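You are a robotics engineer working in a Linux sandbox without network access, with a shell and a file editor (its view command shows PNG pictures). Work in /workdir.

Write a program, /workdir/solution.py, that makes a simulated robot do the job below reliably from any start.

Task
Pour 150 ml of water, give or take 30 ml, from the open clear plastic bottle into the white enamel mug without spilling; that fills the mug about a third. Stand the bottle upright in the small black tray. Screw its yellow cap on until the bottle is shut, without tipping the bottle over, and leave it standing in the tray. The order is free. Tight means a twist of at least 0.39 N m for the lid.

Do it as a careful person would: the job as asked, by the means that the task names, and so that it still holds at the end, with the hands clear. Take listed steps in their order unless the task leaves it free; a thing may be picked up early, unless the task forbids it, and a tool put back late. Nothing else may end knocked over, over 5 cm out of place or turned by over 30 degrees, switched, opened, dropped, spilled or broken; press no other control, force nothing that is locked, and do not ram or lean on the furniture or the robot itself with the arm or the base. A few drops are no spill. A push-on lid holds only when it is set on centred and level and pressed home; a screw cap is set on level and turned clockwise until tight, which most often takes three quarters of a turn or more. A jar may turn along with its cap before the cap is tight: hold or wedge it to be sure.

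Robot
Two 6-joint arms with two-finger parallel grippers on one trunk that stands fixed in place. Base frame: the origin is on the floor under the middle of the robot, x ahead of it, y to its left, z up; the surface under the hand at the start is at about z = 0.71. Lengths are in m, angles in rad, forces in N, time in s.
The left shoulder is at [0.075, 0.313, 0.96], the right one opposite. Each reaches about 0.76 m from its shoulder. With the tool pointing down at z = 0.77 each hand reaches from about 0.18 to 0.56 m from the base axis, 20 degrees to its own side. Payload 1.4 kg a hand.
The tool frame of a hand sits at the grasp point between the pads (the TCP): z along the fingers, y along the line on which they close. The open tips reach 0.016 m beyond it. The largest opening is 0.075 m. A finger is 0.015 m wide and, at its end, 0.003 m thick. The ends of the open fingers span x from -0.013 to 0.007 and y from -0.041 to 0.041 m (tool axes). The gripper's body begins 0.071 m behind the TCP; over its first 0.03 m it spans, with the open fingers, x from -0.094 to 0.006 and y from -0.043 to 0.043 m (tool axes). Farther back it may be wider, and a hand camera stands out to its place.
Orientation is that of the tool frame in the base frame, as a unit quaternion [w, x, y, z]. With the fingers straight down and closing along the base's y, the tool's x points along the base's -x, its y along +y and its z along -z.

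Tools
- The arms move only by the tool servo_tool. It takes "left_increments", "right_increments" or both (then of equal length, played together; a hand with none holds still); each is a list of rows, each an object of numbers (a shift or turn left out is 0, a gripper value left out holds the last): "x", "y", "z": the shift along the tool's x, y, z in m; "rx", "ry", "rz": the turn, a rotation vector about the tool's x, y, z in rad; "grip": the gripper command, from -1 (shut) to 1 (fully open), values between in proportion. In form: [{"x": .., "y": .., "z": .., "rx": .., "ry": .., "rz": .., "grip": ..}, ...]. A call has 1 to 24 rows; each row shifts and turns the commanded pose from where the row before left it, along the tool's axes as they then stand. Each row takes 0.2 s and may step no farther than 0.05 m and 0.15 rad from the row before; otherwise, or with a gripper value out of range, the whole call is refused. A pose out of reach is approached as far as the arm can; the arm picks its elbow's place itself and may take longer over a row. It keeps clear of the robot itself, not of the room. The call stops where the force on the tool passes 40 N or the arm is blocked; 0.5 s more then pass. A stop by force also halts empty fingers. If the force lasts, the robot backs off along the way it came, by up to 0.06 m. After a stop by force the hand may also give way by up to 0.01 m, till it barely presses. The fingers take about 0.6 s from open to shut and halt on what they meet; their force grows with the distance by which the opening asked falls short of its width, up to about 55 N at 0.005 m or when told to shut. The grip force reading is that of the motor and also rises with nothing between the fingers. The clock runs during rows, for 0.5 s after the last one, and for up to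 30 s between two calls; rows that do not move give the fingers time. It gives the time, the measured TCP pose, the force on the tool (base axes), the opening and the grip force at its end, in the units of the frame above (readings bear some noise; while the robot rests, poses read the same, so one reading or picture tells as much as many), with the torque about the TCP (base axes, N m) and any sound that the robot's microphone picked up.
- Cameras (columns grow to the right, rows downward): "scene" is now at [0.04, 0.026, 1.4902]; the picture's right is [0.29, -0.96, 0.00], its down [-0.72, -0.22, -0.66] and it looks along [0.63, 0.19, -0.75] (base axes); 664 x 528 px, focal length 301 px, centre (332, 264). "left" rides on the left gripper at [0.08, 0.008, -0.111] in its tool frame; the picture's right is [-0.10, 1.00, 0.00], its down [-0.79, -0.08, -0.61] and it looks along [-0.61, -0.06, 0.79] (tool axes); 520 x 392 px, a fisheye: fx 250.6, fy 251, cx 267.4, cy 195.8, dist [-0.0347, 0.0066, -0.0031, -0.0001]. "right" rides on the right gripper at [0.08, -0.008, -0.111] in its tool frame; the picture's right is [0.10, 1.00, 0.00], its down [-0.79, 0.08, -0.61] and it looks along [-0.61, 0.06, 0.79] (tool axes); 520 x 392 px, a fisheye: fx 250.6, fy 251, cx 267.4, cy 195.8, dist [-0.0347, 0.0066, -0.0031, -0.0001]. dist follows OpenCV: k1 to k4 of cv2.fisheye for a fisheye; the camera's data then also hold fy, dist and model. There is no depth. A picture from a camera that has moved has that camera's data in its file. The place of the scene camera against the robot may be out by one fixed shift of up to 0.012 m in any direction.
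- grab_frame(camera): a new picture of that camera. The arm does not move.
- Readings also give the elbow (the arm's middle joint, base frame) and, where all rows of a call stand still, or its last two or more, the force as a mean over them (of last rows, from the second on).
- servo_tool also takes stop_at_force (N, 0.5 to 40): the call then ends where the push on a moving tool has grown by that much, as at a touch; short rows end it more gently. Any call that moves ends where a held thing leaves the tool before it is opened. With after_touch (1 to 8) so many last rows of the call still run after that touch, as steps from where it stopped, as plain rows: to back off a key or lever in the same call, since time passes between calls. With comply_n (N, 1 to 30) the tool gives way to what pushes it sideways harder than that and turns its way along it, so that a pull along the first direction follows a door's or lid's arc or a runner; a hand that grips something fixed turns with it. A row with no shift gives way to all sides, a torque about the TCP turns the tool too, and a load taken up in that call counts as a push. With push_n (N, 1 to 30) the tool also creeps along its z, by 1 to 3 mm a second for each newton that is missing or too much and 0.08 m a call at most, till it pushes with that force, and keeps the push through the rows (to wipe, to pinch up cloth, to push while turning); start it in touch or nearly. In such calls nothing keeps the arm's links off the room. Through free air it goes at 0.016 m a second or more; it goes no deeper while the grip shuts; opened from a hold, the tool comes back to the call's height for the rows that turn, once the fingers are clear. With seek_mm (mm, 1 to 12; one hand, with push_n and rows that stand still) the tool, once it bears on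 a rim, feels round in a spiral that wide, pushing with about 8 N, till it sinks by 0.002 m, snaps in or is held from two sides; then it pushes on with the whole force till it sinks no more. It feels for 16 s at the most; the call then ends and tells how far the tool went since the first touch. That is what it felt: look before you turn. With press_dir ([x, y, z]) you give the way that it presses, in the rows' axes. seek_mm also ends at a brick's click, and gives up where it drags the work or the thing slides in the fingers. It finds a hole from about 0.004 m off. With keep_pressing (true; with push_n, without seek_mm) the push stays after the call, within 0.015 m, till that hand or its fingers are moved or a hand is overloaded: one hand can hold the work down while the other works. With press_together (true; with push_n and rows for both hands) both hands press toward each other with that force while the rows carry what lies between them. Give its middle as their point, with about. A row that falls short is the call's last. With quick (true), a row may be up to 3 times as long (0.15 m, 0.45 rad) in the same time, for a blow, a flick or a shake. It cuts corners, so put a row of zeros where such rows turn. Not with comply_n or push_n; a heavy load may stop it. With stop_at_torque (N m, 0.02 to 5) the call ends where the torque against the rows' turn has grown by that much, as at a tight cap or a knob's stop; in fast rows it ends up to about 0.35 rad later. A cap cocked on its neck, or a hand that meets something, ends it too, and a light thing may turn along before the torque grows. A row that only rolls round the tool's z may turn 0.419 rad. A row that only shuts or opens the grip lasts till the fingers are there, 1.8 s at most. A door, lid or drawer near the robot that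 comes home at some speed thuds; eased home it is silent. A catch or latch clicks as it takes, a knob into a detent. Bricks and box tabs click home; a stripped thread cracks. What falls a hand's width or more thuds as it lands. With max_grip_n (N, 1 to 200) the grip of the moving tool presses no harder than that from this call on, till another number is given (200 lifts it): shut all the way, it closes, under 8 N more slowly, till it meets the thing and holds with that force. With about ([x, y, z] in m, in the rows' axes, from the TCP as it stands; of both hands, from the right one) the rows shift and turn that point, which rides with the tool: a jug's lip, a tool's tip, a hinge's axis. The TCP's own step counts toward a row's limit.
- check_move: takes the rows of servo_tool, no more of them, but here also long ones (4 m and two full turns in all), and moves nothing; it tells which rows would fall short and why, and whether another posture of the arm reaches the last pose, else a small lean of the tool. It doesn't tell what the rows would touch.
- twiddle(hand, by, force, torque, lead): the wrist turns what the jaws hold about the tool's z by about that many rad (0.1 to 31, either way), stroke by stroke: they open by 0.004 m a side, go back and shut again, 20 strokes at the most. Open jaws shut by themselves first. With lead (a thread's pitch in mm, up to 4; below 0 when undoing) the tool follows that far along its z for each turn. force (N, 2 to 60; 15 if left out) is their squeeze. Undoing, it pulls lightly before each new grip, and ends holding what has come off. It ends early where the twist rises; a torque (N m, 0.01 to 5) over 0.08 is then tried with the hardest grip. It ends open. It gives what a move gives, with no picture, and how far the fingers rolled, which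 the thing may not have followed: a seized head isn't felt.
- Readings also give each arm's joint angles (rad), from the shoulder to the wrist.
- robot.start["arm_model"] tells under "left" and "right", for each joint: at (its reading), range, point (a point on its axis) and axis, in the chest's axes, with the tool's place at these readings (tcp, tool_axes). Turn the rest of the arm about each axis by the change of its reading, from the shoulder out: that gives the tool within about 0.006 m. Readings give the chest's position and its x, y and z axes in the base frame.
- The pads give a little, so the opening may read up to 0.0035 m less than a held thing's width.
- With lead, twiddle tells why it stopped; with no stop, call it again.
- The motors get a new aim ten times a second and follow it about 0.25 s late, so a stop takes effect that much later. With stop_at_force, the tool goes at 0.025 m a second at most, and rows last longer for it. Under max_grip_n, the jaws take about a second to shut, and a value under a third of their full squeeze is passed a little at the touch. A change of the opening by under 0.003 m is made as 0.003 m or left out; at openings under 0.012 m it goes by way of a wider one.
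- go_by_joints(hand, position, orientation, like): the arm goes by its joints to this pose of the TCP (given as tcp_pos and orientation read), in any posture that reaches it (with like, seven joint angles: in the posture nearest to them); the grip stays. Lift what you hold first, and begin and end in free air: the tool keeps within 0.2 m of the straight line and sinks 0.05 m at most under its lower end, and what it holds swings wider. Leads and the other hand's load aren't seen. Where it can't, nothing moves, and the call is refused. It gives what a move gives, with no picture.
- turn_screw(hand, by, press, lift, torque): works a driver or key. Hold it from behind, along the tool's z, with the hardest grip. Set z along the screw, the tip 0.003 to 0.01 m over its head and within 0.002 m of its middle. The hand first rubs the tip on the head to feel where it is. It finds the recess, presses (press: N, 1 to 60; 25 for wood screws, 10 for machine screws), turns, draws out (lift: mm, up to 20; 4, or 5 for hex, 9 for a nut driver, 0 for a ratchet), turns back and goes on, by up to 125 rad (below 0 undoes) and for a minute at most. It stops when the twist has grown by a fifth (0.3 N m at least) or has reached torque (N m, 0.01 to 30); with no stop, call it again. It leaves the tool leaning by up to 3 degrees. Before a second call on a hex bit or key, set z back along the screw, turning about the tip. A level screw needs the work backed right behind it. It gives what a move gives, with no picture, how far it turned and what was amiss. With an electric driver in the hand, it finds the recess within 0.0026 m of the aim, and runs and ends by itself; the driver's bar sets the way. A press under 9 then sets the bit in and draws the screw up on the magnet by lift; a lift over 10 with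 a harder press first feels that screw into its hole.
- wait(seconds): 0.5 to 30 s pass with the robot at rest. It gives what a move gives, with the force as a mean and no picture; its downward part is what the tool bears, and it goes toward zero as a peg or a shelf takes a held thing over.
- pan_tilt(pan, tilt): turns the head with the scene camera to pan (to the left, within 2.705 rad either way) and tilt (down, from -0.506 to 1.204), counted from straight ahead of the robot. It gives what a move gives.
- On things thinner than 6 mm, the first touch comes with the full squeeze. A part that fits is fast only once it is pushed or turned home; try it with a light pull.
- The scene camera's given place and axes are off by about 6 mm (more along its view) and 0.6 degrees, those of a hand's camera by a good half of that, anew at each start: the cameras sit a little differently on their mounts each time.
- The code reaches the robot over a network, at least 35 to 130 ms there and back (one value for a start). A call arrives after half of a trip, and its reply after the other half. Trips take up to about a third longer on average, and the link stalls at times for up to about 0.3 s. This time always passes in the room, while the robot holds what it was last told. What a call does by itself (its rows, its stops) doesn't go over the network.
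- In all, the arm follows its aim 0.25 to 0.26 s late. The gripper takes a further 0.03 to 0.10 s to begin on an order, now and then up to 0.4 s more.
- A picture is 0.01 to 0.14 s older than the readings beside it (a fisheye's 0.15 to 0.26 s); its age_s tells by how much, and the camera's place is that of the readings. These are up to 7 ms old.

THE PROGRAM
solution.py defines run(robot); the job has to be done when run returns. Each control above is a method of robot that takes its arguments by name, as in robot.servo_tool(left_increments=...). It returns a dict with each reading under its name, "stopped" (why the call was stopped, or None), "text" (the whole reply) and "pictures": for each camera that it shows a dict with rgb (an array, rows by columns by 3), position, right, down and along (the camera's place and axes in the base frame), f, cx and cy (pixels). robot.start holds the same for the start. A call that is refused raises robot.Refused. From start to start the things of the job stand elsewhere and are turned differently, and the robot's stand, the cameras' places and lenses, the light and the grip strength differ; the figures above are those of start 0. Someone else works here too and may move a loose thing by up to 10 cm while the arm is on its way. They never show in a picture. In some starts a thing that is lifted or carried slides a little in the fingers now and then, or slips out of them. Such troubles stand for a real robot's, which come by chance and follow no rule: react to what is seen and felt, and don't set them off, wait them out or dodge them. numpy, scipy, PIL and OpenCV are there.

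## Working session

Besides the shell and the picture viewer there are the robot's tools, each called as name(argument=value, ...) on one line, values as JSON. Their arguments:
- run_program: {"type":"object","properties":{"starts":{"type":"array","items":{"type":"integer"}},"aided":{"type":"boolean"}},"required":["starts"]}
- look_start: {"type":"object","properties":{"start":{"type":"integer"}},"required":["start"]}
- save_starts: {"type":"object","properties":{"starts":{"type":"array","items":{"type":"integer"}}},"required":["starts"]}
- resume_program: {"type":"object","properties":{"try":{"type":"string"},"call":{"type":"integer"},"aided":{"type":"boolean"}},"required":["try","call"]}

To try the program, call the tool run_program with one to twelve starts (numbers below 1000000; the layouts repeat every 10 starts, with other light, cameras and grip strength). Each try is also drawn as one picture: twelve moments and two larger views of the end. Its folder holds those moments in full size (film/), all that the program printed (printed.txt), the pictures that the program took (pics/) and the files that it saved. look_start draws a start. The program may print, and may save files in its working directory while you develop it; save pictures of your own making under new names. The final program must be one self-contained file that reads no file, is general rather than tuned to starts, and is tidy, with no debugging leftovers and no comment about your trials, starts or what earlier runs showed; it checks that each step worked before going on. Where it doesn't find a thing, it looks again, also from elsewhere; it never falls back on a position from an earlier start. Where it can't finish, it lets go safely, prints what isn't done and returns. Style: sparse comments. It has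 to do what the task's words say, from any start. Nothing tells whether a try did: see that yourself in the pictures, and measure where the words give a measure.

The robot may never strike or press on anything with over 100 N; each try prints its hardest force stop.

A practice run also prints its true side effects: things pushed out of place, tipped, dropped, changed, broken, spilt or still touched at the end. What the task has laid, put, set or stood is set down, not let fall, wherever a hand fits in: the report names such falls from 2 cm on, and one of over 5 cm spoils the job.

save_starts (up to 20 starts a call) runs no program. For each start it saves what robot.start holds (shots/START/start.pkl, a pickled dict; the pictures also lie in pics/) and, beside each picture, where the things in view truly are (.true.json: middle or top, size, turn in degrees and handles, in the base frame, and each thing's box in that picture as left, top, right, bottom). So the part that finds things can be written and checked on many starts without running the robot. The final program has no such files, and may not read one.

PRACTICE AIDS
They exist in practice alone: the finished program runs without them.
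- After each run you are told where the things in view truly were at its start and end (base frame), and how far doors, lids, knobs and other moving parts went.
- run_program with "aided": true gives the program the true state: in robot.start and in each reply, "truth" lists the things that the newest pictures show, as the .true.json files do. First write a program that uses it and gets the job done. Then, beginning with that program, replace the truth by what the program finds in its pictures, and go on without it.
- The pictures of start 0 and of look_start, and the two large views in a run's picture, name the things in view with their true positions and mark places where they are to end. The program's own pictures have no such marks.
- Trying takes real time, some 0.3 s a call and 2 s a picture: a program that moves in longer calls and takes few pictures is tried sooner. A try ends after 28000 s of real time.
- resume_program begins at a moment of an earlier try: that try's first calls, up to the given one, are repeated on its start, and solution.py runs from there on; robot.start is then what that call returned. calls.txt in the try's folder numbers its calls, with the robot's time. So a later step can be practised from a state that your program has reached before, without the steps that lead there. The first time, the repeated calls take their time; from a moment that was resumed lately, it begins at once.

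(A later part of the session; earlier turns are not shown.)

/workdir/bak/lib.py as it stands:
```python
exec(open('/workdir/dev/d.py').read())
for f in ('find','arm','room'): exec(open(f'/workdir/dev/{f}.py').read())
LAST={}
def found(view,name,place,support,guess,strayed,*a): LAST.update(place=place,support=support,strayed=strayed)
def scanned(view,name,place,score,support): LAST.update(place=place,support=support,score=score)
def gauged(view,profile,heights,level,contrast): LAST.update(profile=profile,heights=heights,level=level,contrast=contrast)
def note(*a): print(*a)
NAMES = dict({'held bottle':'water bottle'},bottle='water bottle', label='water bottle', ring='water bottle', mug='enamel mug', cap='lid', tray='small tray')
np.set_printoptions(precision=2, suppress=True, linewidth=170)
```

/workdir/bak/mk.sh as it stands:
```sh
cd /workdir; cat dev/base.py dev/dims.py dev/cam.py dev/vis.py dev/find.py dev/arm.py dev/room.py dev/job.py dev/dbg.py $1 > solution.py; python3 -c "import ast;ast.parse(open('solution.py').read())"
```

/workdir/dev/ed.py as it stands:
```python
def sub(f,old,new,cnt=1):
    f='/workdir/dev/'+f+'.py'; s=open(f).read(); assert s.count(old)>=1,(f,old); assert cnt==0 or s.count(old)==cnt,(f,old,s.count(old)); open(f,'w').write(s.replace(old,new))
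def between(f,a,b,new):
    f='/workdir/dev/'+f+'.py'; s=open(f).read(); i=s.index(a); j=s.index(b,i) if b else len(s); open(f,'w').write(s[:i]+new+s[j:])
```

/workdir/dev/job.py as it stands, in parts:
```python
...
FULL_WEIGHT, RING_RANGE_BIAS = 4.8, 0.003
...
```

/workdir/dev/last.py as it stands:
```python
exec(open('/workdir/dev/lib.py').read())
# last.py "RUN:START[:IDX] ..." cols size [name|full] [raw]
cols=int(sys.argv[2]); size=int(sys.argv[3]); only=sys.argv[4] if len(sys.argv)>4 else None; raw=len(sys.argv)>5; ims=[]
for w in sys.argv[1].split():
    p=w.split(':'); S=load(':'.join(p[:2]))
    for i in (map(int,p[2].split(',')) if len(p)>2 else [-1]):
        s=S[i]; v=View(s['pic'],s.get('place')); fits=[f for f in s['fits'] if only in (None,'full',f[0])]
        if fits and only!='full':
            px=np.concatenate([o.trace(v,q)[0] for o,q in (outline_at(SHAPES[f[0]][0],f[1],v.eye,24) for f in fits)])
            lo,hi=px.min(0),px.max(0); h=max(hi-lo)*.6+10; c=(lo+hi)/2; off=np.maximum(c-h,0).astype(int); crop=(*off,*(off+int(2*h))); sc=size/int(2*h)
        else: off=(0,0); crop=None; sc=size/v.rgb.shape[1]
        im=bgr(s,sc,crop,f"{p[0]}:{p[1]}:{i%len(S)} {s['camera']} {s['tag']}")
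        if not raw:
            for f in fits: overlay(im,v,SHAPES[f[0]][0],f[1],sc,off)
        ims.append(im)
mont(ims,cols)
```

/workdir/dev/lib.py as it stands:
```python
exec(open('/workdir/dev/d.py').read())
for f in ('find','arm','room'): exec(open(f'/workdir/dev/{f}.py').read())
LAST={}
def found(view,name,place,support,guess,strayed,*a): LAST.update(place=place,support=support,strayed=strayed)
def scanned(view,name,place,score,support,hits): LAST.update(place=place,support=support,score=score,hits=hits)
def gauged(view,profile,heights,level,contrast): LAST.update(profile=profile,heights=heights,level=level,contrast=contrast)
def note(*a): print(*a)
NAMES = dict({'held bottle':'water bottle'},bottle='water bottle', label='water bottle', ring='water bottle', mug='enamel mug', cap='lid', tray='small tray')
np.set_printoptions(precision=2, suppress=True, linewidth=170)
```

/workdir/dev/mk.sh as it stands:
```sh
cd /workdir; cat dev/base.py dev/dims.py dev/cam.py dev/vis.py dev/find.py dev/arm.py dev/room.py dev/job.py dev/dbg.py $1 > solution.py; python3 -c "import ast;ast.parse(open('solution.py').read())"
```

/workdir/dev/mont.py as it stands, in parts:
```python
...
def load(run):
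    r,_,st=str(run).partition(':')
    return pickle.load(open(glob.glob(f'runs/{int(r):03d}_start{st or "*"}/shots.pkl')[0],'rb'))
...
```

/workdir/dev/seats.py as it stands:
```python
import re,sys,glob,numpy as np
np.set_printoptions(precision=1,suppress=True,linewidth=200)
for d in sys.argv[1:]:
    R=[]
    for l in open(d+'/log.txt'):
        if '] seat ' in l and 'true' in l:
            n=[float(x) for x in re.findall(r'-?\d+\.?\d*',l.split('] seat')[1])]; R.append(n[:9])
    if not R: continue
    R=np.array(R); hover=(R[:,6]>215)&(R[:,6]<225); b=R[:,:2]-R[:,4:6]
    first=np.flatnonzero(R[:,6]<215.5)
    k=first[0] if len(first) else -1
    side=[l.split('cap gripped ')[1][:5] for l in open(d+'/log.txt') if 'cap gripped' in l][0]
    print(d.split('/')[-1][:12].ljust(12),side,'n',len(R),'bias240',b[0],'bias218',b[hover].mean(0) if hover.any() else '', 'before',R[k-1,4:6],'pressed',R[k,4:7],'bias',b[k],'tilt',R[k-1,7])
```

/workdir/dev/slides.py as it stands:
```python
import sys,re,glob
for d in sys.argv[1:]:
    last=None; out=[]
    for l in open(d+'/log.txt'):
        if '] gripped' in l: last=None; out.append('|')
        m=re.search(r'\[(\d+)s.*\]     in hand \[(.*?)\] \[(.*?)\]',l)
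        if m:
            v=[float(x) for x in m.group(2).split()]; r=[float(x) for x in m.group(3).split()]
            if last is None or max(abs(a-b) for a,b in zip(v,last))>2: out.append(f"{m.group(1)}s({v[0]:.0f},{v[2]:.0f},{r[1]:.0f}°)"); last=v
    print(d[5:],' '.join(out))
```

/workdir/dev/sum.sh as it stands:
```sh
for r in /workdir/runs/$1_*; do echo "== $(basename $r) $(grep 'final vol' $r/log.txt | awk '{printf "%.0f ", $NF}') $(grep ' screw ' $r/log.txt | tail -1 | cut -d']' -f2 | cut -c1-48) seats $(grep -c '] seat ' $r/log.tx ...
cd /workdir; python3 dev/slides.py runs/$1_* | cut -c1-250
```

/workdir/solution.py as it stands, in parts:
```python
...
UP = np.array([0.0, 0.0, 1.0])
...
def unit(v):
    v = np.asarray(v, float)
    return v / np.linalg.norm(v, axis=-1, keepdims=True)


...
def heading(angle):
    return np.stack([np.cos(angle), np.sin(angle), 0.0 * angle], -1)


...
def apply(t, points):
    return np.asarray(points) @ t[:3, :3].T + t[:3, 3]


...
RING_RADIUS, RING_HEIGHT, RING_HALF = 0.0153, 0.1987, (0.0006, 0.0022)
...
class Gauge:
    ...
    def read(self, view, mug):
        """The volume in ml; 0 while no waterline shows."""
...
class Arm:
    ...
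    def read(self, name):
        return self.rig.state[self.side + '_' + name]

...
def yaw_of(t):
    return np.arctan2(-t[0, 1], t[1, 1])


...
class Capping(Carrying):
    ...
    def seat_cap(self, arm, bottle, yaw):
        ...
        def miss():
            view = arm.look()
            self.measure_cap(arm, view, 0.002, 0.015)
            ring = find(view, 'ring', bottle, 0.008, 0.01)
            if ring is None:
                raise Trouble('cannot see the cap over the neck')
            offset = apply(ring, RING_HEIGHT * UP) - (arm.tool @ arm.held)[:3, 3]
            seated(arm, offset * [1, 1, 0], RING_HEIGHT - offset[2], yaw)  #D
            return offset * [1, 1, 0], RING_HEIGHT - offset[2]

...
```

```bash
cd /workdir; python3 - <<'EOF'
exec(open('/workdir/dev/ed.py').read())
sub('job',"""            offset = apply(ring, RING_HEIGHT * UP) - (arm.tool @ arm.held)[:3, 3]
            offset -= RING_RANGE_BIAS * unit(apply(ring, RING_HEIGHT * UP) - view.eye)
""","""            offset = apply(ring, RING_HEIGHT * UP) - RING_RANGE_BIAS * heading(yaw_of(arm.tool)) - (arm.tool @ arm.held)[:3, 3]
""")
EOF
cat > dev/moved.py <<'EOF'
import pickle,sys,numpy as np
for d in sys.argv[1:]:
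    try: S=pickle.load(open(d+'/shots.pkl','rb'))
    except Exception: continue
    T={}; out=[]
    for i,s in enumerate(S):
        for t in s.get('truth') or []:
            c=np.array(t['centre']); p=T.get(t['name'])
            if p is not None and np.hypot(*(c-p)[:2])>.015 and abs(c[2]-p[2])<.002 and (t['name'] not in('water bottle','lid') or c[2]<(.8185 if t['name']!='lid' else .72)): out.append((t['name'],i,p[:2].tolist(),c[:2].tolist()))
            T[t['name']]=c
    if out: print(d,out[:4])
EOF
python3 dev/moved.py runs/0[1-3]*; sh dev/mk.sh; python3 -c "import ast;ast.parse(open('/workdir/solution.py').read())"
```

```text
runs/012_start0 [('finished copper bundle', 0, [0.5, -0.46], [0.585, -0.45]), ('finished copper bundle', 7, [0.585, -0.45], [0.5, -0.46]), ('finished copper bundle', 7, [0.5, -0.46], [0.585, -0.45]), ('finished copper bundle', 8, [0.585, -0.45], [0.5, -0.46])]
runs/013_start0 [('finished copper bundle', 0, [0.5, -0.46], [0.585, -0.45]), ('finished copper bundle', 1, [0.585, -0.45], [0.5, -0.46]), ('finished copper bundle', 1, [0.5, -0.46], [0.585, -0.45]), ('finished copper bundle', 2, [0.585, -0.45], [0.5, -0.46])]
runs/015_start0 [('finished copper bundle', 34, [0.585, -0.45], [0.5, -0.46]), ('finished copper bundle', 34, [0.5, -0.46], [0.585, -0.45])]
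runs/016_start0 [('finished copper bundle', 0, [0.5, -0.46], [0.585, -0.45]), ('finished copper bundle', 1, [0.585, -0.45], [0.5, -0.46]), ('finished copper bundle', 1, [0.5, -0.46], [0.585, -0.45]), ('finished copper bundle', 2, [0.585, -0.45], [0.5, -0.46])]
runs/017_start0 [('finished copper bundle', 0, [0.5, -0.46], [0.585, -0.45]), ('finished copper bundle', 1, [0.585, -0.45], [0.5, -0.46]), ('finished copper bundle', 1, [0.5, -0.46], [0.585, -0.45]), ('finished copper bundle', 2, [0.585, -0.45], [0.5, -0.46])]
runs/018_start0 [('finished copper bundle', 0, [0.5, -0.46], [0.585, -0.45]), ('finished copper bundle', 1, [0.585, -0.45], [0.5, -0.46]), ('finished copper bundle', 1, [0.5, -0.46], [0.585, -0.45]), ('finished copper bundle', 2, [0.585, -0.45], [0.5, -0.46])]
runs/019_start0 [('finished copper bundle', 0, [0.5, -0.46], [0.585, -0.45]), ('finished copper bundle', 1, [0.585, -0.45], [0.5, -0.46]), ('finished copper bundle', 1, [0.5, -0.46], [0.585, -0.45]), ('finished copper bundle', 2, [0.585, -0.45], [0.5, -0.46])]
runs/020_start0 [('finished copper bundle', 0, [0.5, -0.46], [0.585, -0.45]), ('finished copper bundle', 1, [0.585, -0.45], [0.5, -0.46]), ('finished copper bundle', 1, [0.5, -0.46], [0.585, -0.45]), ('finished copper bundle', 2, [0.585, -0.45], [0.5, -0.46])]
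runs/021_start0 [('finished copper bundle', 0, [0.5, -0.46], [0.585, -0.45]), ('finished copper bundle', 1, [0.585, -0.45], [0.5, -0.46]), ('finished copper bundle', 1, [0.5, -0.46], [0.585, -0.45]), ('finished copper bundle', 2, [0.585, -0.45], [0.5, -0.46])]
runs/022_start0 [('finished copper bundle', 0, [0.5, -0.46], [0.585, -0.45]), ('finished copper bundle', 1, [0.585, -0.45], [0.5, -0.46]), ('finished copper bundle', 1, [0.5, -0.46], [0.585, -0.45]), ('finished copper bundle', 2, [0.585, -0.45], [0.5, -0.46])]
runs/023_start1 [('finished copper bundle', 0, [0.55, -0.41], [0.635, -0.4]), ('finished copper bundle', 1, [0.635, -0.4], [0.55, -0.41]), ('finished copper bundle', 1, [0.55, -0.41], [0.635, -0.4]), ('finished copper bundle', 2, [0.635, -0.4], [0.55, -0.41])]
runs/023_start2 [('finished copper bundle', 0, [0.5, -0.51], [0.585, -0.5]), ('finished copper bundle', 1, [0.585, -0.5], [0.5, -0.51]), ('finished copper bundle', 1, [0.5, -0.51], [0.585, -0.5]), ('finished copper bundle', 2, [0.585, -0.5], [0.5, -0.51])]
runs/023_start3 [('finished copper bundle', 0, [0.55, -0.41], [0.635, -0.4]), ('finished copper bundle', 1, [0.635, -0.4], [0.55, -0.41]), ('finished copper bundle', 1, [0.55, -0.41], [0.635, -0.4]), ('finished copper bundle', 2, [0.635, -0.4], [0.55, -0.41])]
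runs/023_start4 [('finished copper bundle', 0, [0.55, -0.56], [0.635, -0.55]), ('finished copper bundle', 1, [0.635, -0.55], [0.55, -0.56]), ('finished copper bundle', 2, [0.55, -0.56], [0.635, -0.55]), ('finished copper bundle', 3, [0.635, -0.55], [0.55, -0.56])]
runs/023_start5 [('finished copper bundle', 0, [0.55, -0.51], [0.635, -0.5]), ('finished copper bundle', 1, [0.635, -0.5], [0.55, -0.51]), ('finished copper bundle', 1, [0.55, -0.51], [0.635, -0.5]), ('finished copper bundle', 2, [0.635, -0.5], [0.55, -0.51])]
runs/023_start6 [('finished copper bundle', 0, [0.5, -0.51], [0.585, -0.5]), ('finished copper bundle', 1, [0.585, -0.5], [0.5, -0.51]), ('finished copper bundle', 1, [0.5, -0.51], [0.585, -0.5]), ('finished copper bundle', 2, [0.585, -0.5], [0.5, -0.51])]
runs/024_start1 [('finished copper bundle', 0, [0.55, -0.41], [0.635, -0.4]), ('finished copper bundle', 1, [0.635, -0.4], [0.55, -0.41]), ('finished copper bundle', 1, [0.55, -0.41], [0.635, -0.4]), ('finished copper bundle', 2, [0.635, -0.4], [0.55, -0.41])]
runs/024_start2 [('finished copper bundle', 0, [0.5, -0.51], [0.585, -0.5]), ('finished copper bundle', 1, [0.585, -0.5], [0.5, -0.51]), ('finished copper bundle', 1, [0.5, -0.51], [0.585, -0.5]), ('finished copper bundle', 2, [0.585, -0.5], [0.5, -0.51])]
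runs/024_start4 [('finished copper bundle', 0, [0.55, -0.56], [0.635, -0.55]), ('finished copper bundle', 1, [0.635, -0.55], [0.55, -0.56]), ('finished copper bundle', 2, [0.55, -0.56], [0.635, -0.55]), ('finished copper bundle', 3, [0.635, -0.55], [0.55, -0.56])]
runs/024_start5 [('finished copper bundle', 0, [0.55, -0.51], [0.635, -0.5]), ('finished copper bundle', 1, [0.635, -0.5], [0.55, -0.51]), ('finished copper bundle', 1, [0.55, -0.51], [0.635, -0.5]), ('finished copper bundle', 2, [0.635, -0.5], [0.55, -0.51])]
runs/024_start6 [('finished copper bundle', 0, [0.5, -0.51], [0.585, -0.5]), ('finished copper bundle', 1, [0.585, -0.5], [0.5, -0.51]), ('finished copper bundle', 1, [0.5, -0.51], [0.585, -0.5]), ('finished copper bundle', 2, [0.585, -0.5], [0.5, -0.51])]
runs/024_start7 [('finished copper bundle', 0, [0.55, -0.41], [0.635, -0.4]), ('finished copper bundle', 1, [0.635, -0.4], [0.55, -0.41]), ('finished copper bundle', 1, [0.55, -0.41], [0.635, -0.4]), ('finished copper bundle', 2, [0.635, -0.4], [0.55, -0.41])]
runs/024_start8 [('finished copper bundle', 0, [0.55, -0.46], [0.635, -0.45]), ('finished copper bundle', 1, [0.635, -0.45], [0.55, -0.46]), ('finished copper bundle', 1, [0.55, -0.46], [0.635, -0.45]), ('finished copper bundle', 2, [0.635, -0.45], [0.55, -0.46])]
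runs/024_start9 [('finished copper bundle', 0, [0.55, -0.41], [0.635, -0.4]), ('finished copper bundle', 1, [0.635, -0.4], [0.55, -0.41]), ('finished copper bundle', 1, [0.55, -0.41], [0.635, -0.4]), ('finished copper bundle', 2, [0.635, -0.4], [0.55, -0.41])]
runs/026_start1 [('finished copper bundle', 0, [0.55, -0.41], [0.635, -0.4]), ('finished copper bundle', 1, [0.635, -0.4], [0.55, -0.41]), ('finished copper bundle', 1, [0.55, -0.41], [0.635, -0.4]), ('finished copper bundle', 2, [0.635, -0.4], [0.55, -0.41])]
runs/026_start2 [('finished copper bundle', 0, [0.5, -0.51], [0.585, -0.5]), ('finished copper bundle', 1, [0.585, -0.5], [0.5, -0.51]), ('finished copper bundle', 1, [0.5, -0.51], [0.585, -0.5]), ('finished copper bundle', 2, [0.585, -0.5], [0.5, -0.51])]
runs/026_start5 [('finished copper bundle', 0, [0.55, -0.51], [0.635, -0.5]), ('finished copper bundle', 1, [0.635, -0.5], [0.55, -0.51]), ('finished copper bundle', 1, [0.55, -0.51], [0.635, -0.5]), ('finished copper bundle', 2, [0.635, -0.5], [0.55, -0.51])]
runs/026_start6 [('finished copper bundle', 0, [0.5, -0.51], [0.585, -0.5]), ('finished copper bundle', 1, [0.585, -0.5], [0.5, -0.51]), ('finished copper bundle', 1, [0.5, -0.51], [0.585, -0.5]), ('finished copper bundle', 2, [0.585, -0.5], [0.5, -0.51])]
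runs/026_start8 [('finished copper bundle', 0, [0.55, -0.46], [0.635, -0.45]), ('finished copper bundle', 1, [0.635, -0.45], [0.55, -0.46]), ('finished copper bundle', 1, [0.55, -0.46], [0.635, -0.45]), ('finished copper bundle', 2, [0.635, -0.45], [0.55, -0.46])]
runs/026_start9 [('finished copper bundle', 0, [0.55, -0.41], [0.635, -0.4]), ('finished copper bundle', 1, [0.635, -0.4], [0.55, -0.41]), ('finished copper bundle', 1, [0.55, -0.41], [0.635, -0.4]), ('finished copper bundle', 2, [0.635, -0.4], [0.55, -0.41])]
runs/027_start1 [('finished copper bundle', 0, [0.55, -0.41], [0.635, -0.4]), ('finished copper bundle', 1, [0.635, -0.4], [0.55, -0.41]), ('finished copper bundle', 1, [0.55, -0.41], [0.635, -0.4]), ('finished copper bundle', 2, [0.635, -0.4], [0.55, -0.41])]
runs/027_start2 [('finished copper bundle', 0, [0.5, -0.51], [0.585, -0.5]), ('finished copper bundle', 1, [0.585, -0.5], [0.5, -0.51]), ('finished copper bundle', 1, [0.5, -0.51], [0.585, -0.5]), ('finished copper bundle', 2, [0.585, -0.5], [0.5, -0.51])]
runs/027_start5 [('finished copper bundle', 0, [0.55, -0.51], [0.635, -0.5]), ('finished copper bundle', 1, [0.635, -0.5], [0.55, -0.51]), ('finished copper bundle', 1, [0.55, -0.51], [0.635, -0.5]), ('finished copper bundle', 2, [0.635, -0.5], [0.55, -0.51])]
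runs/027_start6 [('finished copper bundle', 0, [0.5, -0.51], [0.585, -0.5]), ('finished copper bundle', 1, [0.585, -0.5], [0.5, -0.51]), ('finished copper bundle', 1, [0.5, -0.51], [0.585, -0.5]), ('finished copper bundle', 2, [0.585, -0.5], [0.5, -0.51])]
runs/027_start9 [('finished copper bundle', 0, [0.55, -0.41], [0.635, -0.4]), ('finished copper bundle', 1, [0.635, -0.4], [0.55, -0.41]), ('finished copper bundle', 1, [0.55, -0.41], [0.635, -0.4]), ('finished copper bundle', 2, [0.635, -0.4], [0.55, -0.41])]
runs/028_start20 [('finished copper bundle', 0, [0.5, -0.46], [0.585, -0.45]), ('finished copper bundle', 1, [0.585, -0.45], [0.5, -0.46]), ('finished copper bundle', 1, [0.5, -0.46], [0.585, -0.45]), ('finished copper bundle', 2, [0.585, -0.45], [0.5, -0.46])]
runs/028_start23 [('finished copper bundle', 0, [0.55, -0.41], [0.635, -0.4]), ('finished copper bundle', 1, [0.635, -0.4], [0.55, -0.41]), ('finished copper bundle', 1, [0.55, -0.41], [0.635, -0.4]), ('finished copper bundle', 2, [0.635, -0.4], [0.55, -0.41])]
runs/028_start24 [('finished copper bundle', 0, [0.55, -0.56], [0.635, -0.55]), ('finished copper bundle', 5, [0.635, -0.55], [0.55, -0.56]), ('finished copper bundle', 6, [0.55, -0.56], [0.635, -0.55]), ('finished copper bundle', 6, [0.635, -0.55], [0.55, -0.56])]
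runs/028_start27 [('finished copper bundle', 0, [0.55, -0.41], [0.635, -0.4]), ('finished copper bundle', 1, [0.635, -0.4], [0.55, -0.41]), ('finished copper bundle', 1, [0.55, -0.41], [0.635, -0.4]), ('finished copper bundle', 2, [0.635, -0.4], [0.55, -0.41])]
runs/028_start29 [('finished copper bundle', 0, [0.55, -0.41], [0.635, -0.4]), ('finished copper bundle', 1, [0.635, -0.4], [0.55, -0.41]), ('finished copper bundle', 1, [0.55, -0.41], [0.635, -0.4]), ('finished copper bundle', 2, [0.635, -0.4], [0.55, -0.41])]
runs/028_start31 [('finished copper bundle', 0, [0.55, -0.41], [0.635, -0.4]), ('finished copper bundle', 1, [0.635, -0.4], [0.55, -0.41]), ('finished copper bundle', 1, [0.55, -0.41], [0.635, -0.4]), ('finished copper bundle', 2, [0.635, -0.4], [0.55, -0.41])]
runs/029_start20 [('finished copper bundle', 0, [0.5, -0.46], [0.585, -0.45]), ('finished copper bundle', 1, [0.585, -0.45], [0.5, -0.46]), ('finished copper bundle', 1, [0.5, -0.46], [0.585, -0.45]), ('finished copper bundle', 2, [0.585, -0.45], [0.5, -0.46])]
runs/029_start29 [('finished copper bundle', 0, [0.55, -0.41], [0.635, -0.4]), ('finished copper bundle', 1, [0.635, -0.4], [0.55, -0.41]), ('finished copper bundle', 1, [0.55, -0.41], [0.635, -0.4]), ('finished copper bundle', 2, [0.635, -0.4], [0.55, -0.41])]
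runs/032_start30 [('finished copper bundle', 0, [0.5, -0.46], [0.585, -0.45]), ('finished copper bundle', 1, [0.585, -0.45], [0.5, -0.46]), ('finished copper bundle', 1, [0.5, -0.46], [0.585, -0.45]), ('finished copper bundle', 2, [0.585, -0.45], [0.5, -0.46])]
runs/032_start32 [('finished copper bundle', 0, [0.5, -0.51], [0.585, -0.5]), ('finished copper bundle', 5, [0.585, -0.5], [0.5, -0.51]), ('finished copper bundle', 6, [0.5, -0.51], [0.585, -0.5]), ('finished copper bundle', 6, [0.585, -0.5], [0.5, -0.51])]
runs/032_start33 [('finished copper bundle', 0, [0.55, -0.41], [0.635, -0.4]), ('finished copper bundle', 1, [0.635, -0.4], [0.55, -0.41]), ('finished copper bundle', 1, [0.55, -0.41], [0.635, -0.4]), ('finished copper bundle', 2, [0.635, -0.4], [0.55, -0.41])]
runs/032_start34 [('finished copper bundle', 0, [0.55, -0.56], [0.635, -0.55]), ('finished copper bundle', 1, [0.635, -0.55], [0.55, -0.56]), ('finished copper bundle', 1, [0.55, -0.56], [0.635, -0.55]), ('finished copper bundle', 2, [0.635, -0.55], [0.55, -0.56])]
runs/032_start35 [('finished copper bundle', 0, [0.55, -0.51], [0.635, -0.5]), ('finished copper bundle', 1, [0.635, -0.5], [0.55, -0.51]), ('finished copper bundle', 1, [0.55, -0.51], [0.635, -0.5]), ('finished copper bundle', 2, [0.635, -0.5], [0.55, -0.51])]
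runs/032_start36 [('finished copper bundle', 0, [0.5, -0.51], [0.585, -0.5]), ('finished copper bundle', 1, [0.585, -0.5], [0.5, -0.51]), ('finished copper bundle', 1, [0.5, -0.51], [0.585, -0.5]), ('finished copper bundle', 2, [0.585, -0.5], [0.5, -0.51])]
runs/032_start37 [('finished copper bundle', 0, [0.55, -0.41], [0.635, -0.4]), ('finished copper bundle', 1, [0.635, -0.4], [0.55, -0.41]), ('finished copper bundle', 1, [0.55, -0.41], [0.635, -0.4]), ('finished copper bundle', 2, [0.635, -0.4], [0.55, -0.41])]
runs/032_start38 [('finished copper bundle', 0, [0.55, -0.46], [0.635, -0.45]), ('finished copper bundle', 1, [0.635, -0.45], [0.55, -0.46]), ('finished copper bundle', 1, [0.55, -0.46], [0.635, -0.45]), ('finished copper bundle', 2, [0.635, -0.45], [0.55, -0.46])]
runs/032_start39 [('finished copper bundle', 0, [0.55, -0.41], [0.635, -0.4]), ('finished copper bundle', 1, [0.635, -0.4], [0.55, -0.41]), ('finished copper bundle', 1, [0.55, -0.41], [0.635, -0.4]), ('finished copper bundle', 2, [0.635, -0.4], [0.55, -0.41])]
runs/032_start41 [('finished copper bundle', 0, [0.55, -0.41], [0.635, -0.4]), ('finished copper bundle', 1, [0.635, -0.4], [0.55, -0.41]), ('finished copper bundle', 1, [0.55, -0.41], [0.635, -0.4]), ('finished copper bundle', 2, [0.635, -0.4], [0.55, -0.41])]
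```

run_program(starts=[36,38,41,46,54,56], aided=true)

```text
start 36: the program ran to its end; ended at 283 s after 244 calls; force stops 0; side effects: none; picture: runs/034_start36/film.png
truly, at the start (base frame, m): water bottle middle [0.453, 0.178, 0.816], turned -29.0 degrees; enamel mug middle [0.607, -0.116, 0.75], turned -77.0 degrees; small tray middle [0.486, 0.049, 0.725], turned -175.0 degrees; scrap scale tare button middle [0.429, -0.37, 0.729], slid to -0.0 (shut 0.0, open 0.002); scrap scale middle [0.515, -0.315, 0.719], turned -90.0 degrees; finished copper bundle middle [0.5, -0.51, 0.737], turned -105.0 degrees; copper bin middle [0.52, -0.505, 0.752], turned -90.0 degrees; finished copper bundle middle [0.585, -0.5, 0.737], turned -80.0 degrees; copper wire ball middle [0.421, 0.437, 0.728], turned -62.0 degrees; plain winding frame middle [0.5, 0.531, 0.791], turned -53.0 degrees; nearly stripped stator middle [0.533, 0.556, 0.791], turned -53.0 degrees; lid middle [0.62, -0.02, 0.716], turned -90.0 degrees; pliers handle middle [0.769, -0.262, 0.721], turned to 0.0 degrees (shut 0.0, open 32.0); terminal winding frame middle [0.566, 0.581, 0.792], turned -53.0 degrees; copper wire middle [0.557, 0.494, 0.771]; plastic bin middle [0.52, -0.675, 0.752], turned -90.0 degrees
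truly, at the end (base frame, m): water bottle middle [0.49, 0.053, 0.82], turned -36.0 degrees; enamel mug middle [0.607, -0.116, 0.75], turned -77.0 degrees; small tray middle [0.486, 0.05, 0.725], turned -175.0 degrees; scrap scale tare button middle [0.429, -0.37, 0.729], slid to -0.0 (shut 0.0, open 0.002); copper wire ball middle [0.421, 0.437, 0.728], turned -62.0 degrees; plain winding frame middle [0.5, 0.531, 0.791], turned -53.0 degrees; nearly stripped stator middle [0.533, 0.556, 0.791], turned -53.0 degrees; finished copper bundle middle [0.5, -0.51, 0.737], turned -105.0 degrees; copper wire middle [0.557, 0.494, 0.771]; copper bin middle [0.52, -0.505, 0.752], turned -90.0 degrees; scrap scale middle [0.515, -0.315, 0.719], turned -90.0 degrees; terminal winding frame middle [0.566, 0.581, 0.792], turned -53.0 degrees; finished copper bundle middle [0.585, -0.5, 0.737], turned -80.0 degrees; lid middle [0.49, 0.053, 0.924], turned 71.0 degrees; plastic bin middle [0.52, -0.675, 0.752], turned -90.0 degrees
truly, parts that move: scrap scale tare button slides from 0 (shut) to 2 (open) mm: -0 at the start, -0 to -0 on the way, -0 at the end; pliers handle turns from 0 (shut) to 32 (open) degrees: 0 at the start, 0 to 0 on the way, 0 at the end
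Done: about 160 ml are in the mug and the shut bottle stands in the tray.

start 38: the program ran to its end; ended at 417 s after 345 calls; force stops 0; side effects: none; picture: runs/034_start38/film.png
truly, at the start (base frame, m): water bottle middle [0.533, 0.135, 0.816], turned -18.0 degrees; enamel mug middle [0.72, -0.095, 0.75], turned -90.0 degrees; small tray middle [0.543, -0.087, 0.725], turned -7.0 degrees; scrap scale tare button middle [0.479, -0.32, 0.729], slid to -0.0 (shut 0.0, open 0.002); scrap scale middle [0.565, -0.265, 0.719], turned -90.0 degrees; finished copper bundle middle [0.55, -0.46, 0.737], turned -105.0 degrees; copper bin middle [0.57, -0.455, 0.752], turned -90.0 degrees; copper wire ball middle [0.471, 0.487, 0.728], turned -62.0 degrees; plastic bin middle [0.57, -0.625, 0.752], turned -90.0 degrees; plain winding frame middle [0.55, 0.581, 0.791], turned -53.0 degrees; nearly stripped stator middle [0.583, 0.606, 0.791], turned -53.0 degrees; copper wire middle [0.607, 0.544, 0.771]
truly, at the end (base frame, m): water bottle middle [0.546, -0.091, 0.82], turned -155.0 degrees; enamel mug middle [0.72, -0.095, 0.75], turned -90.0 degrees; small tray middle [0.545, -0.088, 0.725], turned -7.0 degrees; scrap scale tare button middle [0.479, -0.32, 0.729], slid to -0.0 (shut 0.0, open 0.002); copper wire ball middle [0.471, 0.487, 0.728], turned -62.0 degrees; finished copper bundle middle [0.55, -0.46, 0.737], turned -105.0 degrees; plain winding frame middle [0.55, 0.581, 0.791], turned -53.0 degrees; copper bin middle [0.57, -0.455, 0.752], turned -90.0 degrees; lid middle [0.546, -0.091, 0.924], turned 14.0 degrees; nearly stripped stator middle [0.583, 0.606, 0.791], turned -53.0 degrees; scrap scale middle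 [0.565, -0.265, 0.719], turned -90.0 degrees; copper wire middle [0.607, 0.544, 0.771]; finished copper bundle middle [0.635, -0.45, 0.737], turned -80.0 degrees; terminal winding frame middle [0.616, 0.631, 0.792], turned -53.0 degrees; plastic bin middle [0.57, -0.625, 0.752], turned -90.0 degrees
truly, parts that move: scrap scale tare button slides from 0 (shut) to 2 (open) mm: -0 at the start, -0 to -0 on the way, -0 at the end; pliers handle turns from 0 (shut) to 32 (open) degrees: 0 at the start, 0 to 0 on the way, 0 at the end
Trouble: the left arm stopped: stopped in row 3 (left hand): the held thing left the tool; the commanded pose is now the measured one.
Done: about 158 ml are in the mug and the shut bottle stands in the tray.

start 41: the program ran to its end; ended at 376 s after 310 calls; force stops 0; side effects: none; picture: runs/034_start41/film.png
truly, at the start (base frame, m): water bottle middle [0.521, 0.209, 0.816], turned -91.0 degrees; enamel mug middle [0.72, -0.045, 0.75], turned -90.0 degrees; small tray middle [0.523, 0.005, 0.725], turned 9.0 degrees; scrap scale tare button middle [0.479, -0.27, 0.729], slid to -0.0 (shut 0.0, open 0.002); finished copper bundle middle [0.55, -0.41, 0.737], turned -105.0 degrees; scrap scale middle [0.565, -0.215, 0.719], turned -90.0 degrees; copper bin middle [0.57, -0.405, 0.752], turned -90.0 degrees; finished copper bundle middle [0.635, -0.4, 0.737], turned -80.0 degrees; plastic bin middle [0.57, -0.575, 0.752], turned -90.0 degrees; copper wire ball middle [0.471, 0.537, 0.728], turned -62.0 degrees; plain winding frame middle [0.55, 0.631, 0.791], turned -53.0 degrees
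truly, at the end (base frame, m): water bottle middle [0.527, 0.01, 0.82], turned -155.0 degrees; enamel mug middle [0.72, -0.045, 0.75], turned -90.0 degrees; small tray middle [0.523, 0.004, 0.725], turned 8.0 degrees; scrap scale tare button middle [0.479, -0.27, 0.729], slid to -0.0 (shut 0.0, open 0.002); copper wire ball middle [0.471, 0.537, 0.728], turned -62.0 degrees; finished copper bundle middle [0.55, -0.41, 0.737], turned -105.0 degrees; copper bin middle [0.57, -0.405, 0.752], turned -90.0 degrees; plain winding frame middle [0.55, 0.631, 0.791], turned -53.0 degrees; plastic bin middle [0.57, -0.575, 0.752], turned -90.0 degrees; finished copper bundle middle [0.635, -0.4, 0.737], turned -80.0 degrees; copper wire middle [0.607, 0.594, 0.771]; scrap scale middle [0.565, -0.215, 0.719], turned -90.0 degrees; nearly stripped stator middle [0.583, 0.656, 0.791], turned -53.0 degrees; terminal winding frame middle [0.616, 0.681, 0.792], turned -53.0 degrees; lid middle [0.527, 0.01, 0.924], turned 23.0 degrees
truly, parts that move: scrap scale tare button slides from 0 (shut) to 2 (open) mm: -0 at the start, -0 to -0 on the way, -0 at the end; pliers handle turns from 0 (shut) to 32 (open) degrees: 0 at the start, 0 to 0 on the way, 0 at the end
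Done: about 158 ml are in the mug and the shut bottle stands in the tray.

start 46: the program ran to its end; ended at 331 s after 277 calls; force stops 0; side effects: none; picture: runs/034_start46/film.png
truly, at the start (base frame, m): water bottle middle [0.453, 0.178, 0.816], turned -29.0 degrees; enamel mug middle [0.607, -0.116, 0.75], turned -77.0 degrees; small tray middle [0.486, 0.049, 0.725], turned -175.0 degrees; scrap scale tare button middle [0.429, -0.37, 0.729], slid to -0.0 (shut 0.0, open 0.002); scrap scale middle [0.515, -0.315, 0.719], turned -90.0 degrees; finished copper bundle middle [0.5, -0.51, 0.737], turned -105.0 degrees; copper bin middle [0.52, -0.505, 0.752], turned -90.0 degrees; finished copper bundle middle [0.585, -0.5, 0.737], turned -80.0 degrees; copper wire ball middle [0.421, 0.437, 0.728], turned -62.0 degrees; plain winding frame middle [0.5, 0.531, 0.791], turned -53.0 degrees; nearly stripped stator middle [0.533, 0.556, 0.791], turned -53.0 degrees; lid middle [0.62, -0.02, 0.716], turned -90.0 degrees; terminal winding frame middle [0.566, 0.581, 0.792], turned -53.0 degrees; pliers handle middle [0.769, -0.262, 0.721], turned to 0.0 degrees (shut 0.0, open 32.0); copper wire middle [0.557, 0.494, 0.771]; plastic bin middle [0.52, -0.675, 0.752], turned -90.0 degrees
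truly, at the end (base frame, m): water bottle middle [0.487, 0.06, 0.82], turned -42.0 degrees; enamel mug middle [0.607, -0.116, 0.75], turned -77.0 degrees; small tray middle [0.487, 0.05, 0.725], turned -175.0 degrees; scrap scale tare button middle [0.429, -0.37, 0.729], slid to -0.0 (shut 0.0, open 0.002); copper wire ball middle [0.421, 0.437, 0.728], turned -62.0 degrees; plain winding frame middle [0.5, 0.531, 0.791], turned -53.0 degrees; finished copper bundle middle [0.5, -0.51, 0.737], turned -105.0 degrees; copper bin middle [0.52, -0.505, 0.752], turned -90.0 degrees; nearly stripped stator middle [0.533, 0.556, 0.791], turned -53.0 degrees; copper wire middle [0.557, 0.494, 0.771]; scrap scale middle [0.515, -0.315, 0.719], turned -90.0 degrees; terminal winding frame middle [0.566, 0.581, 0.792], turned -53.0 degrees; lid middle [0.487, 0.06, 0.924], turned 71.0 degrees; finished copper bundle middle [0.585, -0.5, 0.737], turned -80.0 degrees; plastic bin middle [0.52, -0.675, 0.752], turned -90.0 degrees
truly, parts that move: scrap scale tare button slides from 0 (shut) to 2 (open) mm: -0 at the start, -0 to -0 on the way, -0 at the end; pliers handle turns from 0 (shut) to 32 (open) degrees: 0 at the start, 0 to 0 on the way, 0 at the end
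Trouble: the cap does not sit well in the fingers.
Done: about 160 ml are in the mug and the shut bottle stands in the tray.

start 54: the program ran to its end; ended at 360 s after 296 calls; force stops 0; side effects: none; picture: runs/034_start54/film.png
truly, at the start (base frame, m): water bottle middle [0.651, -0.007, 0.816], turned 175.0 degrees; enamel mug middle [0.72, -0.195, 0.75], turned -90.0 degrees; small tray middle [0.507, 0.011, 0.725], turned -1.0 degrees; copper wire ball middle [0.471, 0.387, 0.728], turned -62.0 degrees; plain winding frame middle [0.55, 0.481, 0.791], turned -53.0 degrees; nearly stripped stator middle [0.583, 0.506, 0.791], turned -53.0 degrees; copper wire middle [0.607, 0.443, 0.771]; scrap scale tare button middle [0.479, -0.42, 0.729], slid to -0.0 (shut 0.0, open 0.002); terminal winding frame middle [0.616, 0.531, 0.792], turned -53.0 degrees
truly, at the end (base frame, m): water bottle middle [0.497, 0.011, 0.82], turned 103.0 degrees; enamel mug middle [0.72, -0.195, 0.75], turned -90.0 degrees; small tray middle [0.508, 0.008, 0.725], turned -1.0 degrees; copper wire ball middle [0.471, 0.387, 0.728], turned -62.0 degrees; plain winding frame middle [0.55, 0.481, 0.791], turned -53.0 degrees; scrap scale tare button middle [0.479, -0.42, 0.729], slid to -0.0 (shut 0.0, open 0.002); nearly stripped stator middle [0.583, 0.506, 0.791], turned -53.0 degrees; copper wire middle [0.607, 0.443, 0.771]; terminal winding frame middle [0.616, 0.531, 0.792], turned -53.0 degrees; scrap scale middle [0.565, -0.365, 0.719], turned -90.0 degrees; finished copper bundle middle [0.55, -0.56, 0.737], turned -105.0 degrees; copper bin middle [0.57, -0.555, 0.752], turned -90.0 degrees; lid middle [0.497, 0.011, 0.924], turned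 62.0 degrees
truly, parts that move: scrap scale tare button slides from 0 (shut) to 2 (open) mm: -0 at the start, -0 to -0 on the way, -0 at the end; pliers handle turns from 0 (shut) to 32 (open) degrees: 0 at the start, 0 to 0 on the way, 0 at the end
Done: about 141 ml are in the mug and the shut bottle stands in the tray.

start 56: the program ran to its end; ended at 300 s after 238 calls; force stops 0; side effects: none; picture: runs/034_start56/film.png
truly, at the start (base frame, m): water bottle middle [0.453, 0.178, 0.816], turned -29.0 degrees; enamel mug middle [0.607, -0.116, 0.75], turned -77.0 degrees; small tray middle [0.486, 0.049, 0.725], turned -175.0 degrees; scrap scale tare button middle [0.429, -0.37, 0.729], slid to -0.0 (shut 0.0, open 0.002); scrap scale middle [0.515, -0.315, 0.719], turned -90.0 degrees; finished copper bundle middle [0.5, -0.51, 0.737], turned -105.0 degrees; copper bin middle [0.52, -0.505, 0.752], turned -90.0 degrees; finished copper bundle middle [0.585, -0.5, 0.737], turned -80.0 degrees; lid middle [0.62, -0.02, 0.716], turned -90.0 degrees; pliers handle middle [0.769, -0.262, 0.721], turned to 0.0 degrees (shut 0.0, open 32.0); plastic bin middle [0.52, -0.675, 0.752], turned -90.0 degrees; copper wire ball middle [0.421, 0.437, 0.728], turned -62.0 degrees; combination pliers middle [0.815, -0.272, 0.72], turned -138.0 degrees
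truly, at the end (base frame, m): water bottle middle [0.488, 0.054, 0.82], turned -36.0 degrees; enamel mug middle [0.607, -0.116, 0.75], turned -77.0 degrees; small tray middle [0.487, 0.049, 0.725], turned -175.0 degrees; scrap scale tare button middle [0.429, -0.37, 0.729], slid to -0.0 (shut 0.0, open 0.002); copper wire ball middle [0.421, 0.437, 0.728], turned -62.0 degrees; plain winding frame middle [0.5, 0.531, 0.791], turned -53.0 degrees; finished copper bundle middle [0.5, -0.51, 0.737], turned -105.0 degrees; nearly stripped stator middle [0.533, 0.556, 0.791], turned -53.0 degrees; copper wire middle [0.557, 0.494, 0.771]; copper bin middle [0.52, -0.505, 0.752], turned -90.0 degrees; scrap scale middle [0.515, -0.315, 0.719], turned -90.0 degrees; terminal winding frame middle [0.566, 0.581, 0.792], turned -53.0 degrees; finished copper bundle middle [0.585, -0.5, 0.737], turned -80.0 degrees; lid middle [0.488, 0.054, 0.924], turned 81.0 degrees; plastic bin middle [0.52, -0.675, 0.752], turned -90.0 degrees
truly, parts that move: scrap scale tare button slides from 0 (shut) to 2 (open) mm: -0 at the start, -0 to -0 on the way, -0 at the end; pliers handle turns from 0 (shut) to 32 (open) degrees: 0 at the start, 0 to 0 on the way, 0 at the end
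Done: about 155 ml are in the mug and the shut bottle stands in the tray.
```

```bash
cd /workdir; sed -i "s/if p is not None and np.hypot/if t['name'] in ('water bottle','lid','enamel mug','small tray') and p is not None and np.hypot/" dev/moved.py; sh dev/sum.sh 034 | cut -c1-200; python3 dev/seats.py runs/034* | cut -c1-170; grep -v "level\|mount\|  mug\|tilt\|volume\|scan\|settle\|!! short" runs/034_start46/log.txt | grep -B9 -A3 TROUBLE | cut -c1-200
```

```text
== 034_start36 160   screw 272 T 0.67 ex 0.57 hold -0.6 w 0.0303 z 9 seats 3
== 034_start38 158   screw 268 T 0.69 ex 0.57 hold -0.45 w 0.0305 z  seats 3
[44s c32 p4] TROUBLE the left arm stopped: stopped in row 3 (left hand): the held thing left the tool; the commanded pos
== 034_start41 158   screw 272 T 0.72 ex 0.60 hold -0.51 w 0.0304 z  seats 4
== 034_start46 160   screw 272 T 0.71 ex 0.60 hold -0.57 w 0.0303 z  seats 4
[162s c145 p52] TROUBLE the cap does not sit well in the fingers
== 034_start54 141   screw 275 T 0.61 ex 0.52 hold -0.45 w 0.0304 z  seats 3
== 034_start56 155   screw 258 T 0.6 ex 0.52 hold -0.42 w 0.0304 z 9 seats 3
034_start36 | 38s(5,109,0°) |
034_start38 | | 79s(5,109,2°) | 142s(5,109,1°) 150s(4,112,-1°) |
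034_start41 | 34s(4,106,2°) | 95s(3,105,1°) |
034_start46 | 36s(3,107,1°) 43s(5,110,-2°) 55s(5,112,-5°) 101s(7,128,-7°) 115s(8,130,-8°) |
034_start54 | 33s(6,109,1°) | 101s(3,106,0°) 121s(6,108,-1°) |
034_start56 | 38s(5,109,1°) 104s(10,110,-2°) 117s(13,111,-3°) |
034_start36  left  n 3 bias240 [-1.5  0.4] bias218 [-1.1  0. ] before [ 1. -1.] pressed [  1.   0. 206.] bias [-3.6  1.1] tilt 1.0
034_start38  left  n 3 bias240 [-0.2 -0.2] bias218  before [-1.3  0.7] pressed [ -0.7  -1.3 213. ] bias [0.1 0.3] tilt 1.0
034_start41  left  n 4 bias240 [-0.6 -0.6] bias218 [-0.1 -0. ] before [-2.  2.] pressed [  1.   0. 215.] bias [ 1.8 -0.9] tilt 1.0
034_start46  left  n 4 bias240 [ 1.9 -0.3] bias218 [-1.  -0.1] before [2. 1.] pressed [  1.   0. 206.] bias [-2.1  0.4] tilt 3.0
034_start54  right n 3 bias240 [0.4 0.3] bias218  before [-9.2  0.8] pressed [  0.   0. 214.] bias [-0.1 -0.1] tilt 4.0
034_start56  left  n 3 bias240 [ 1.3 -0.1] bias218  before [0. 0.] pressed [  0.   0. 215.] bias [0.6 0.3] tilt 4.0
[143s c126 p48] align left [-1.8  23.41  6.15] [0.56 0.72 2.19]
[143s c126 p48] cap grip -0.007764276785798203 -70.5059010057329 40.0
[146s c129 p49]   cap [621.63  -6.61 719.26] moved [-0.05  0.76  3.26] sup [1.   0.89 0.63] stray 0.2
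[146s c129 p49] align left [-1.75 22.65  2.89] [0.56 0.72 2.19]
[149s c132 p50]   cap [617.48  -5.22 720.88] moved [-4.2   2.14  4.88] sup [0.79 0.71 0.59] stray 0.4
[151s c135 p51]   cap [616.58  -4.06 721.75] moved [-0.94  1.09  0.87] sup [0.31 0.4  0.49] stray 0.2
[154s c137 p51] cap gripped left [615.65   2.39 734.74] err [ 1.6  -0.95  0.84] W -0.05 lead 7 w 0.0303 ('true', [0.487, 0.056, 0.82], 0)
[156s c140 p52]   cap [ 5.05 -0.18 13.68] moved [ 0.73 -0.18 -0.07] sup [0.3  0.29 0.44] stray 0.1
[156s c140 p52]     cap in hand False [0. 0. 0.] [0. 0. 0.]
[162s c145 p52] TROUBLE the cap does not sit well in the fingers
[168s c148 p53] cap plans [(-0.007, 0, False), (-0.011, 0, True), (-0.016, 1, False), (-0.023, 1, True)]
[168s c148 p53] cap grip -0.006790027430018913 -70.42821254315916 37.0
[179s c151 p54]   cap [624.89  -7.02 715.54] moved [ 0.09  1.87 -0.46] sup [1.   0.91 0.59] stray 0.0
```

```bash
cd /workdir; python3 dev/last.py "034:46:50,51,52,57,58,59" 3 460 cap
```

```text
(no output)
```

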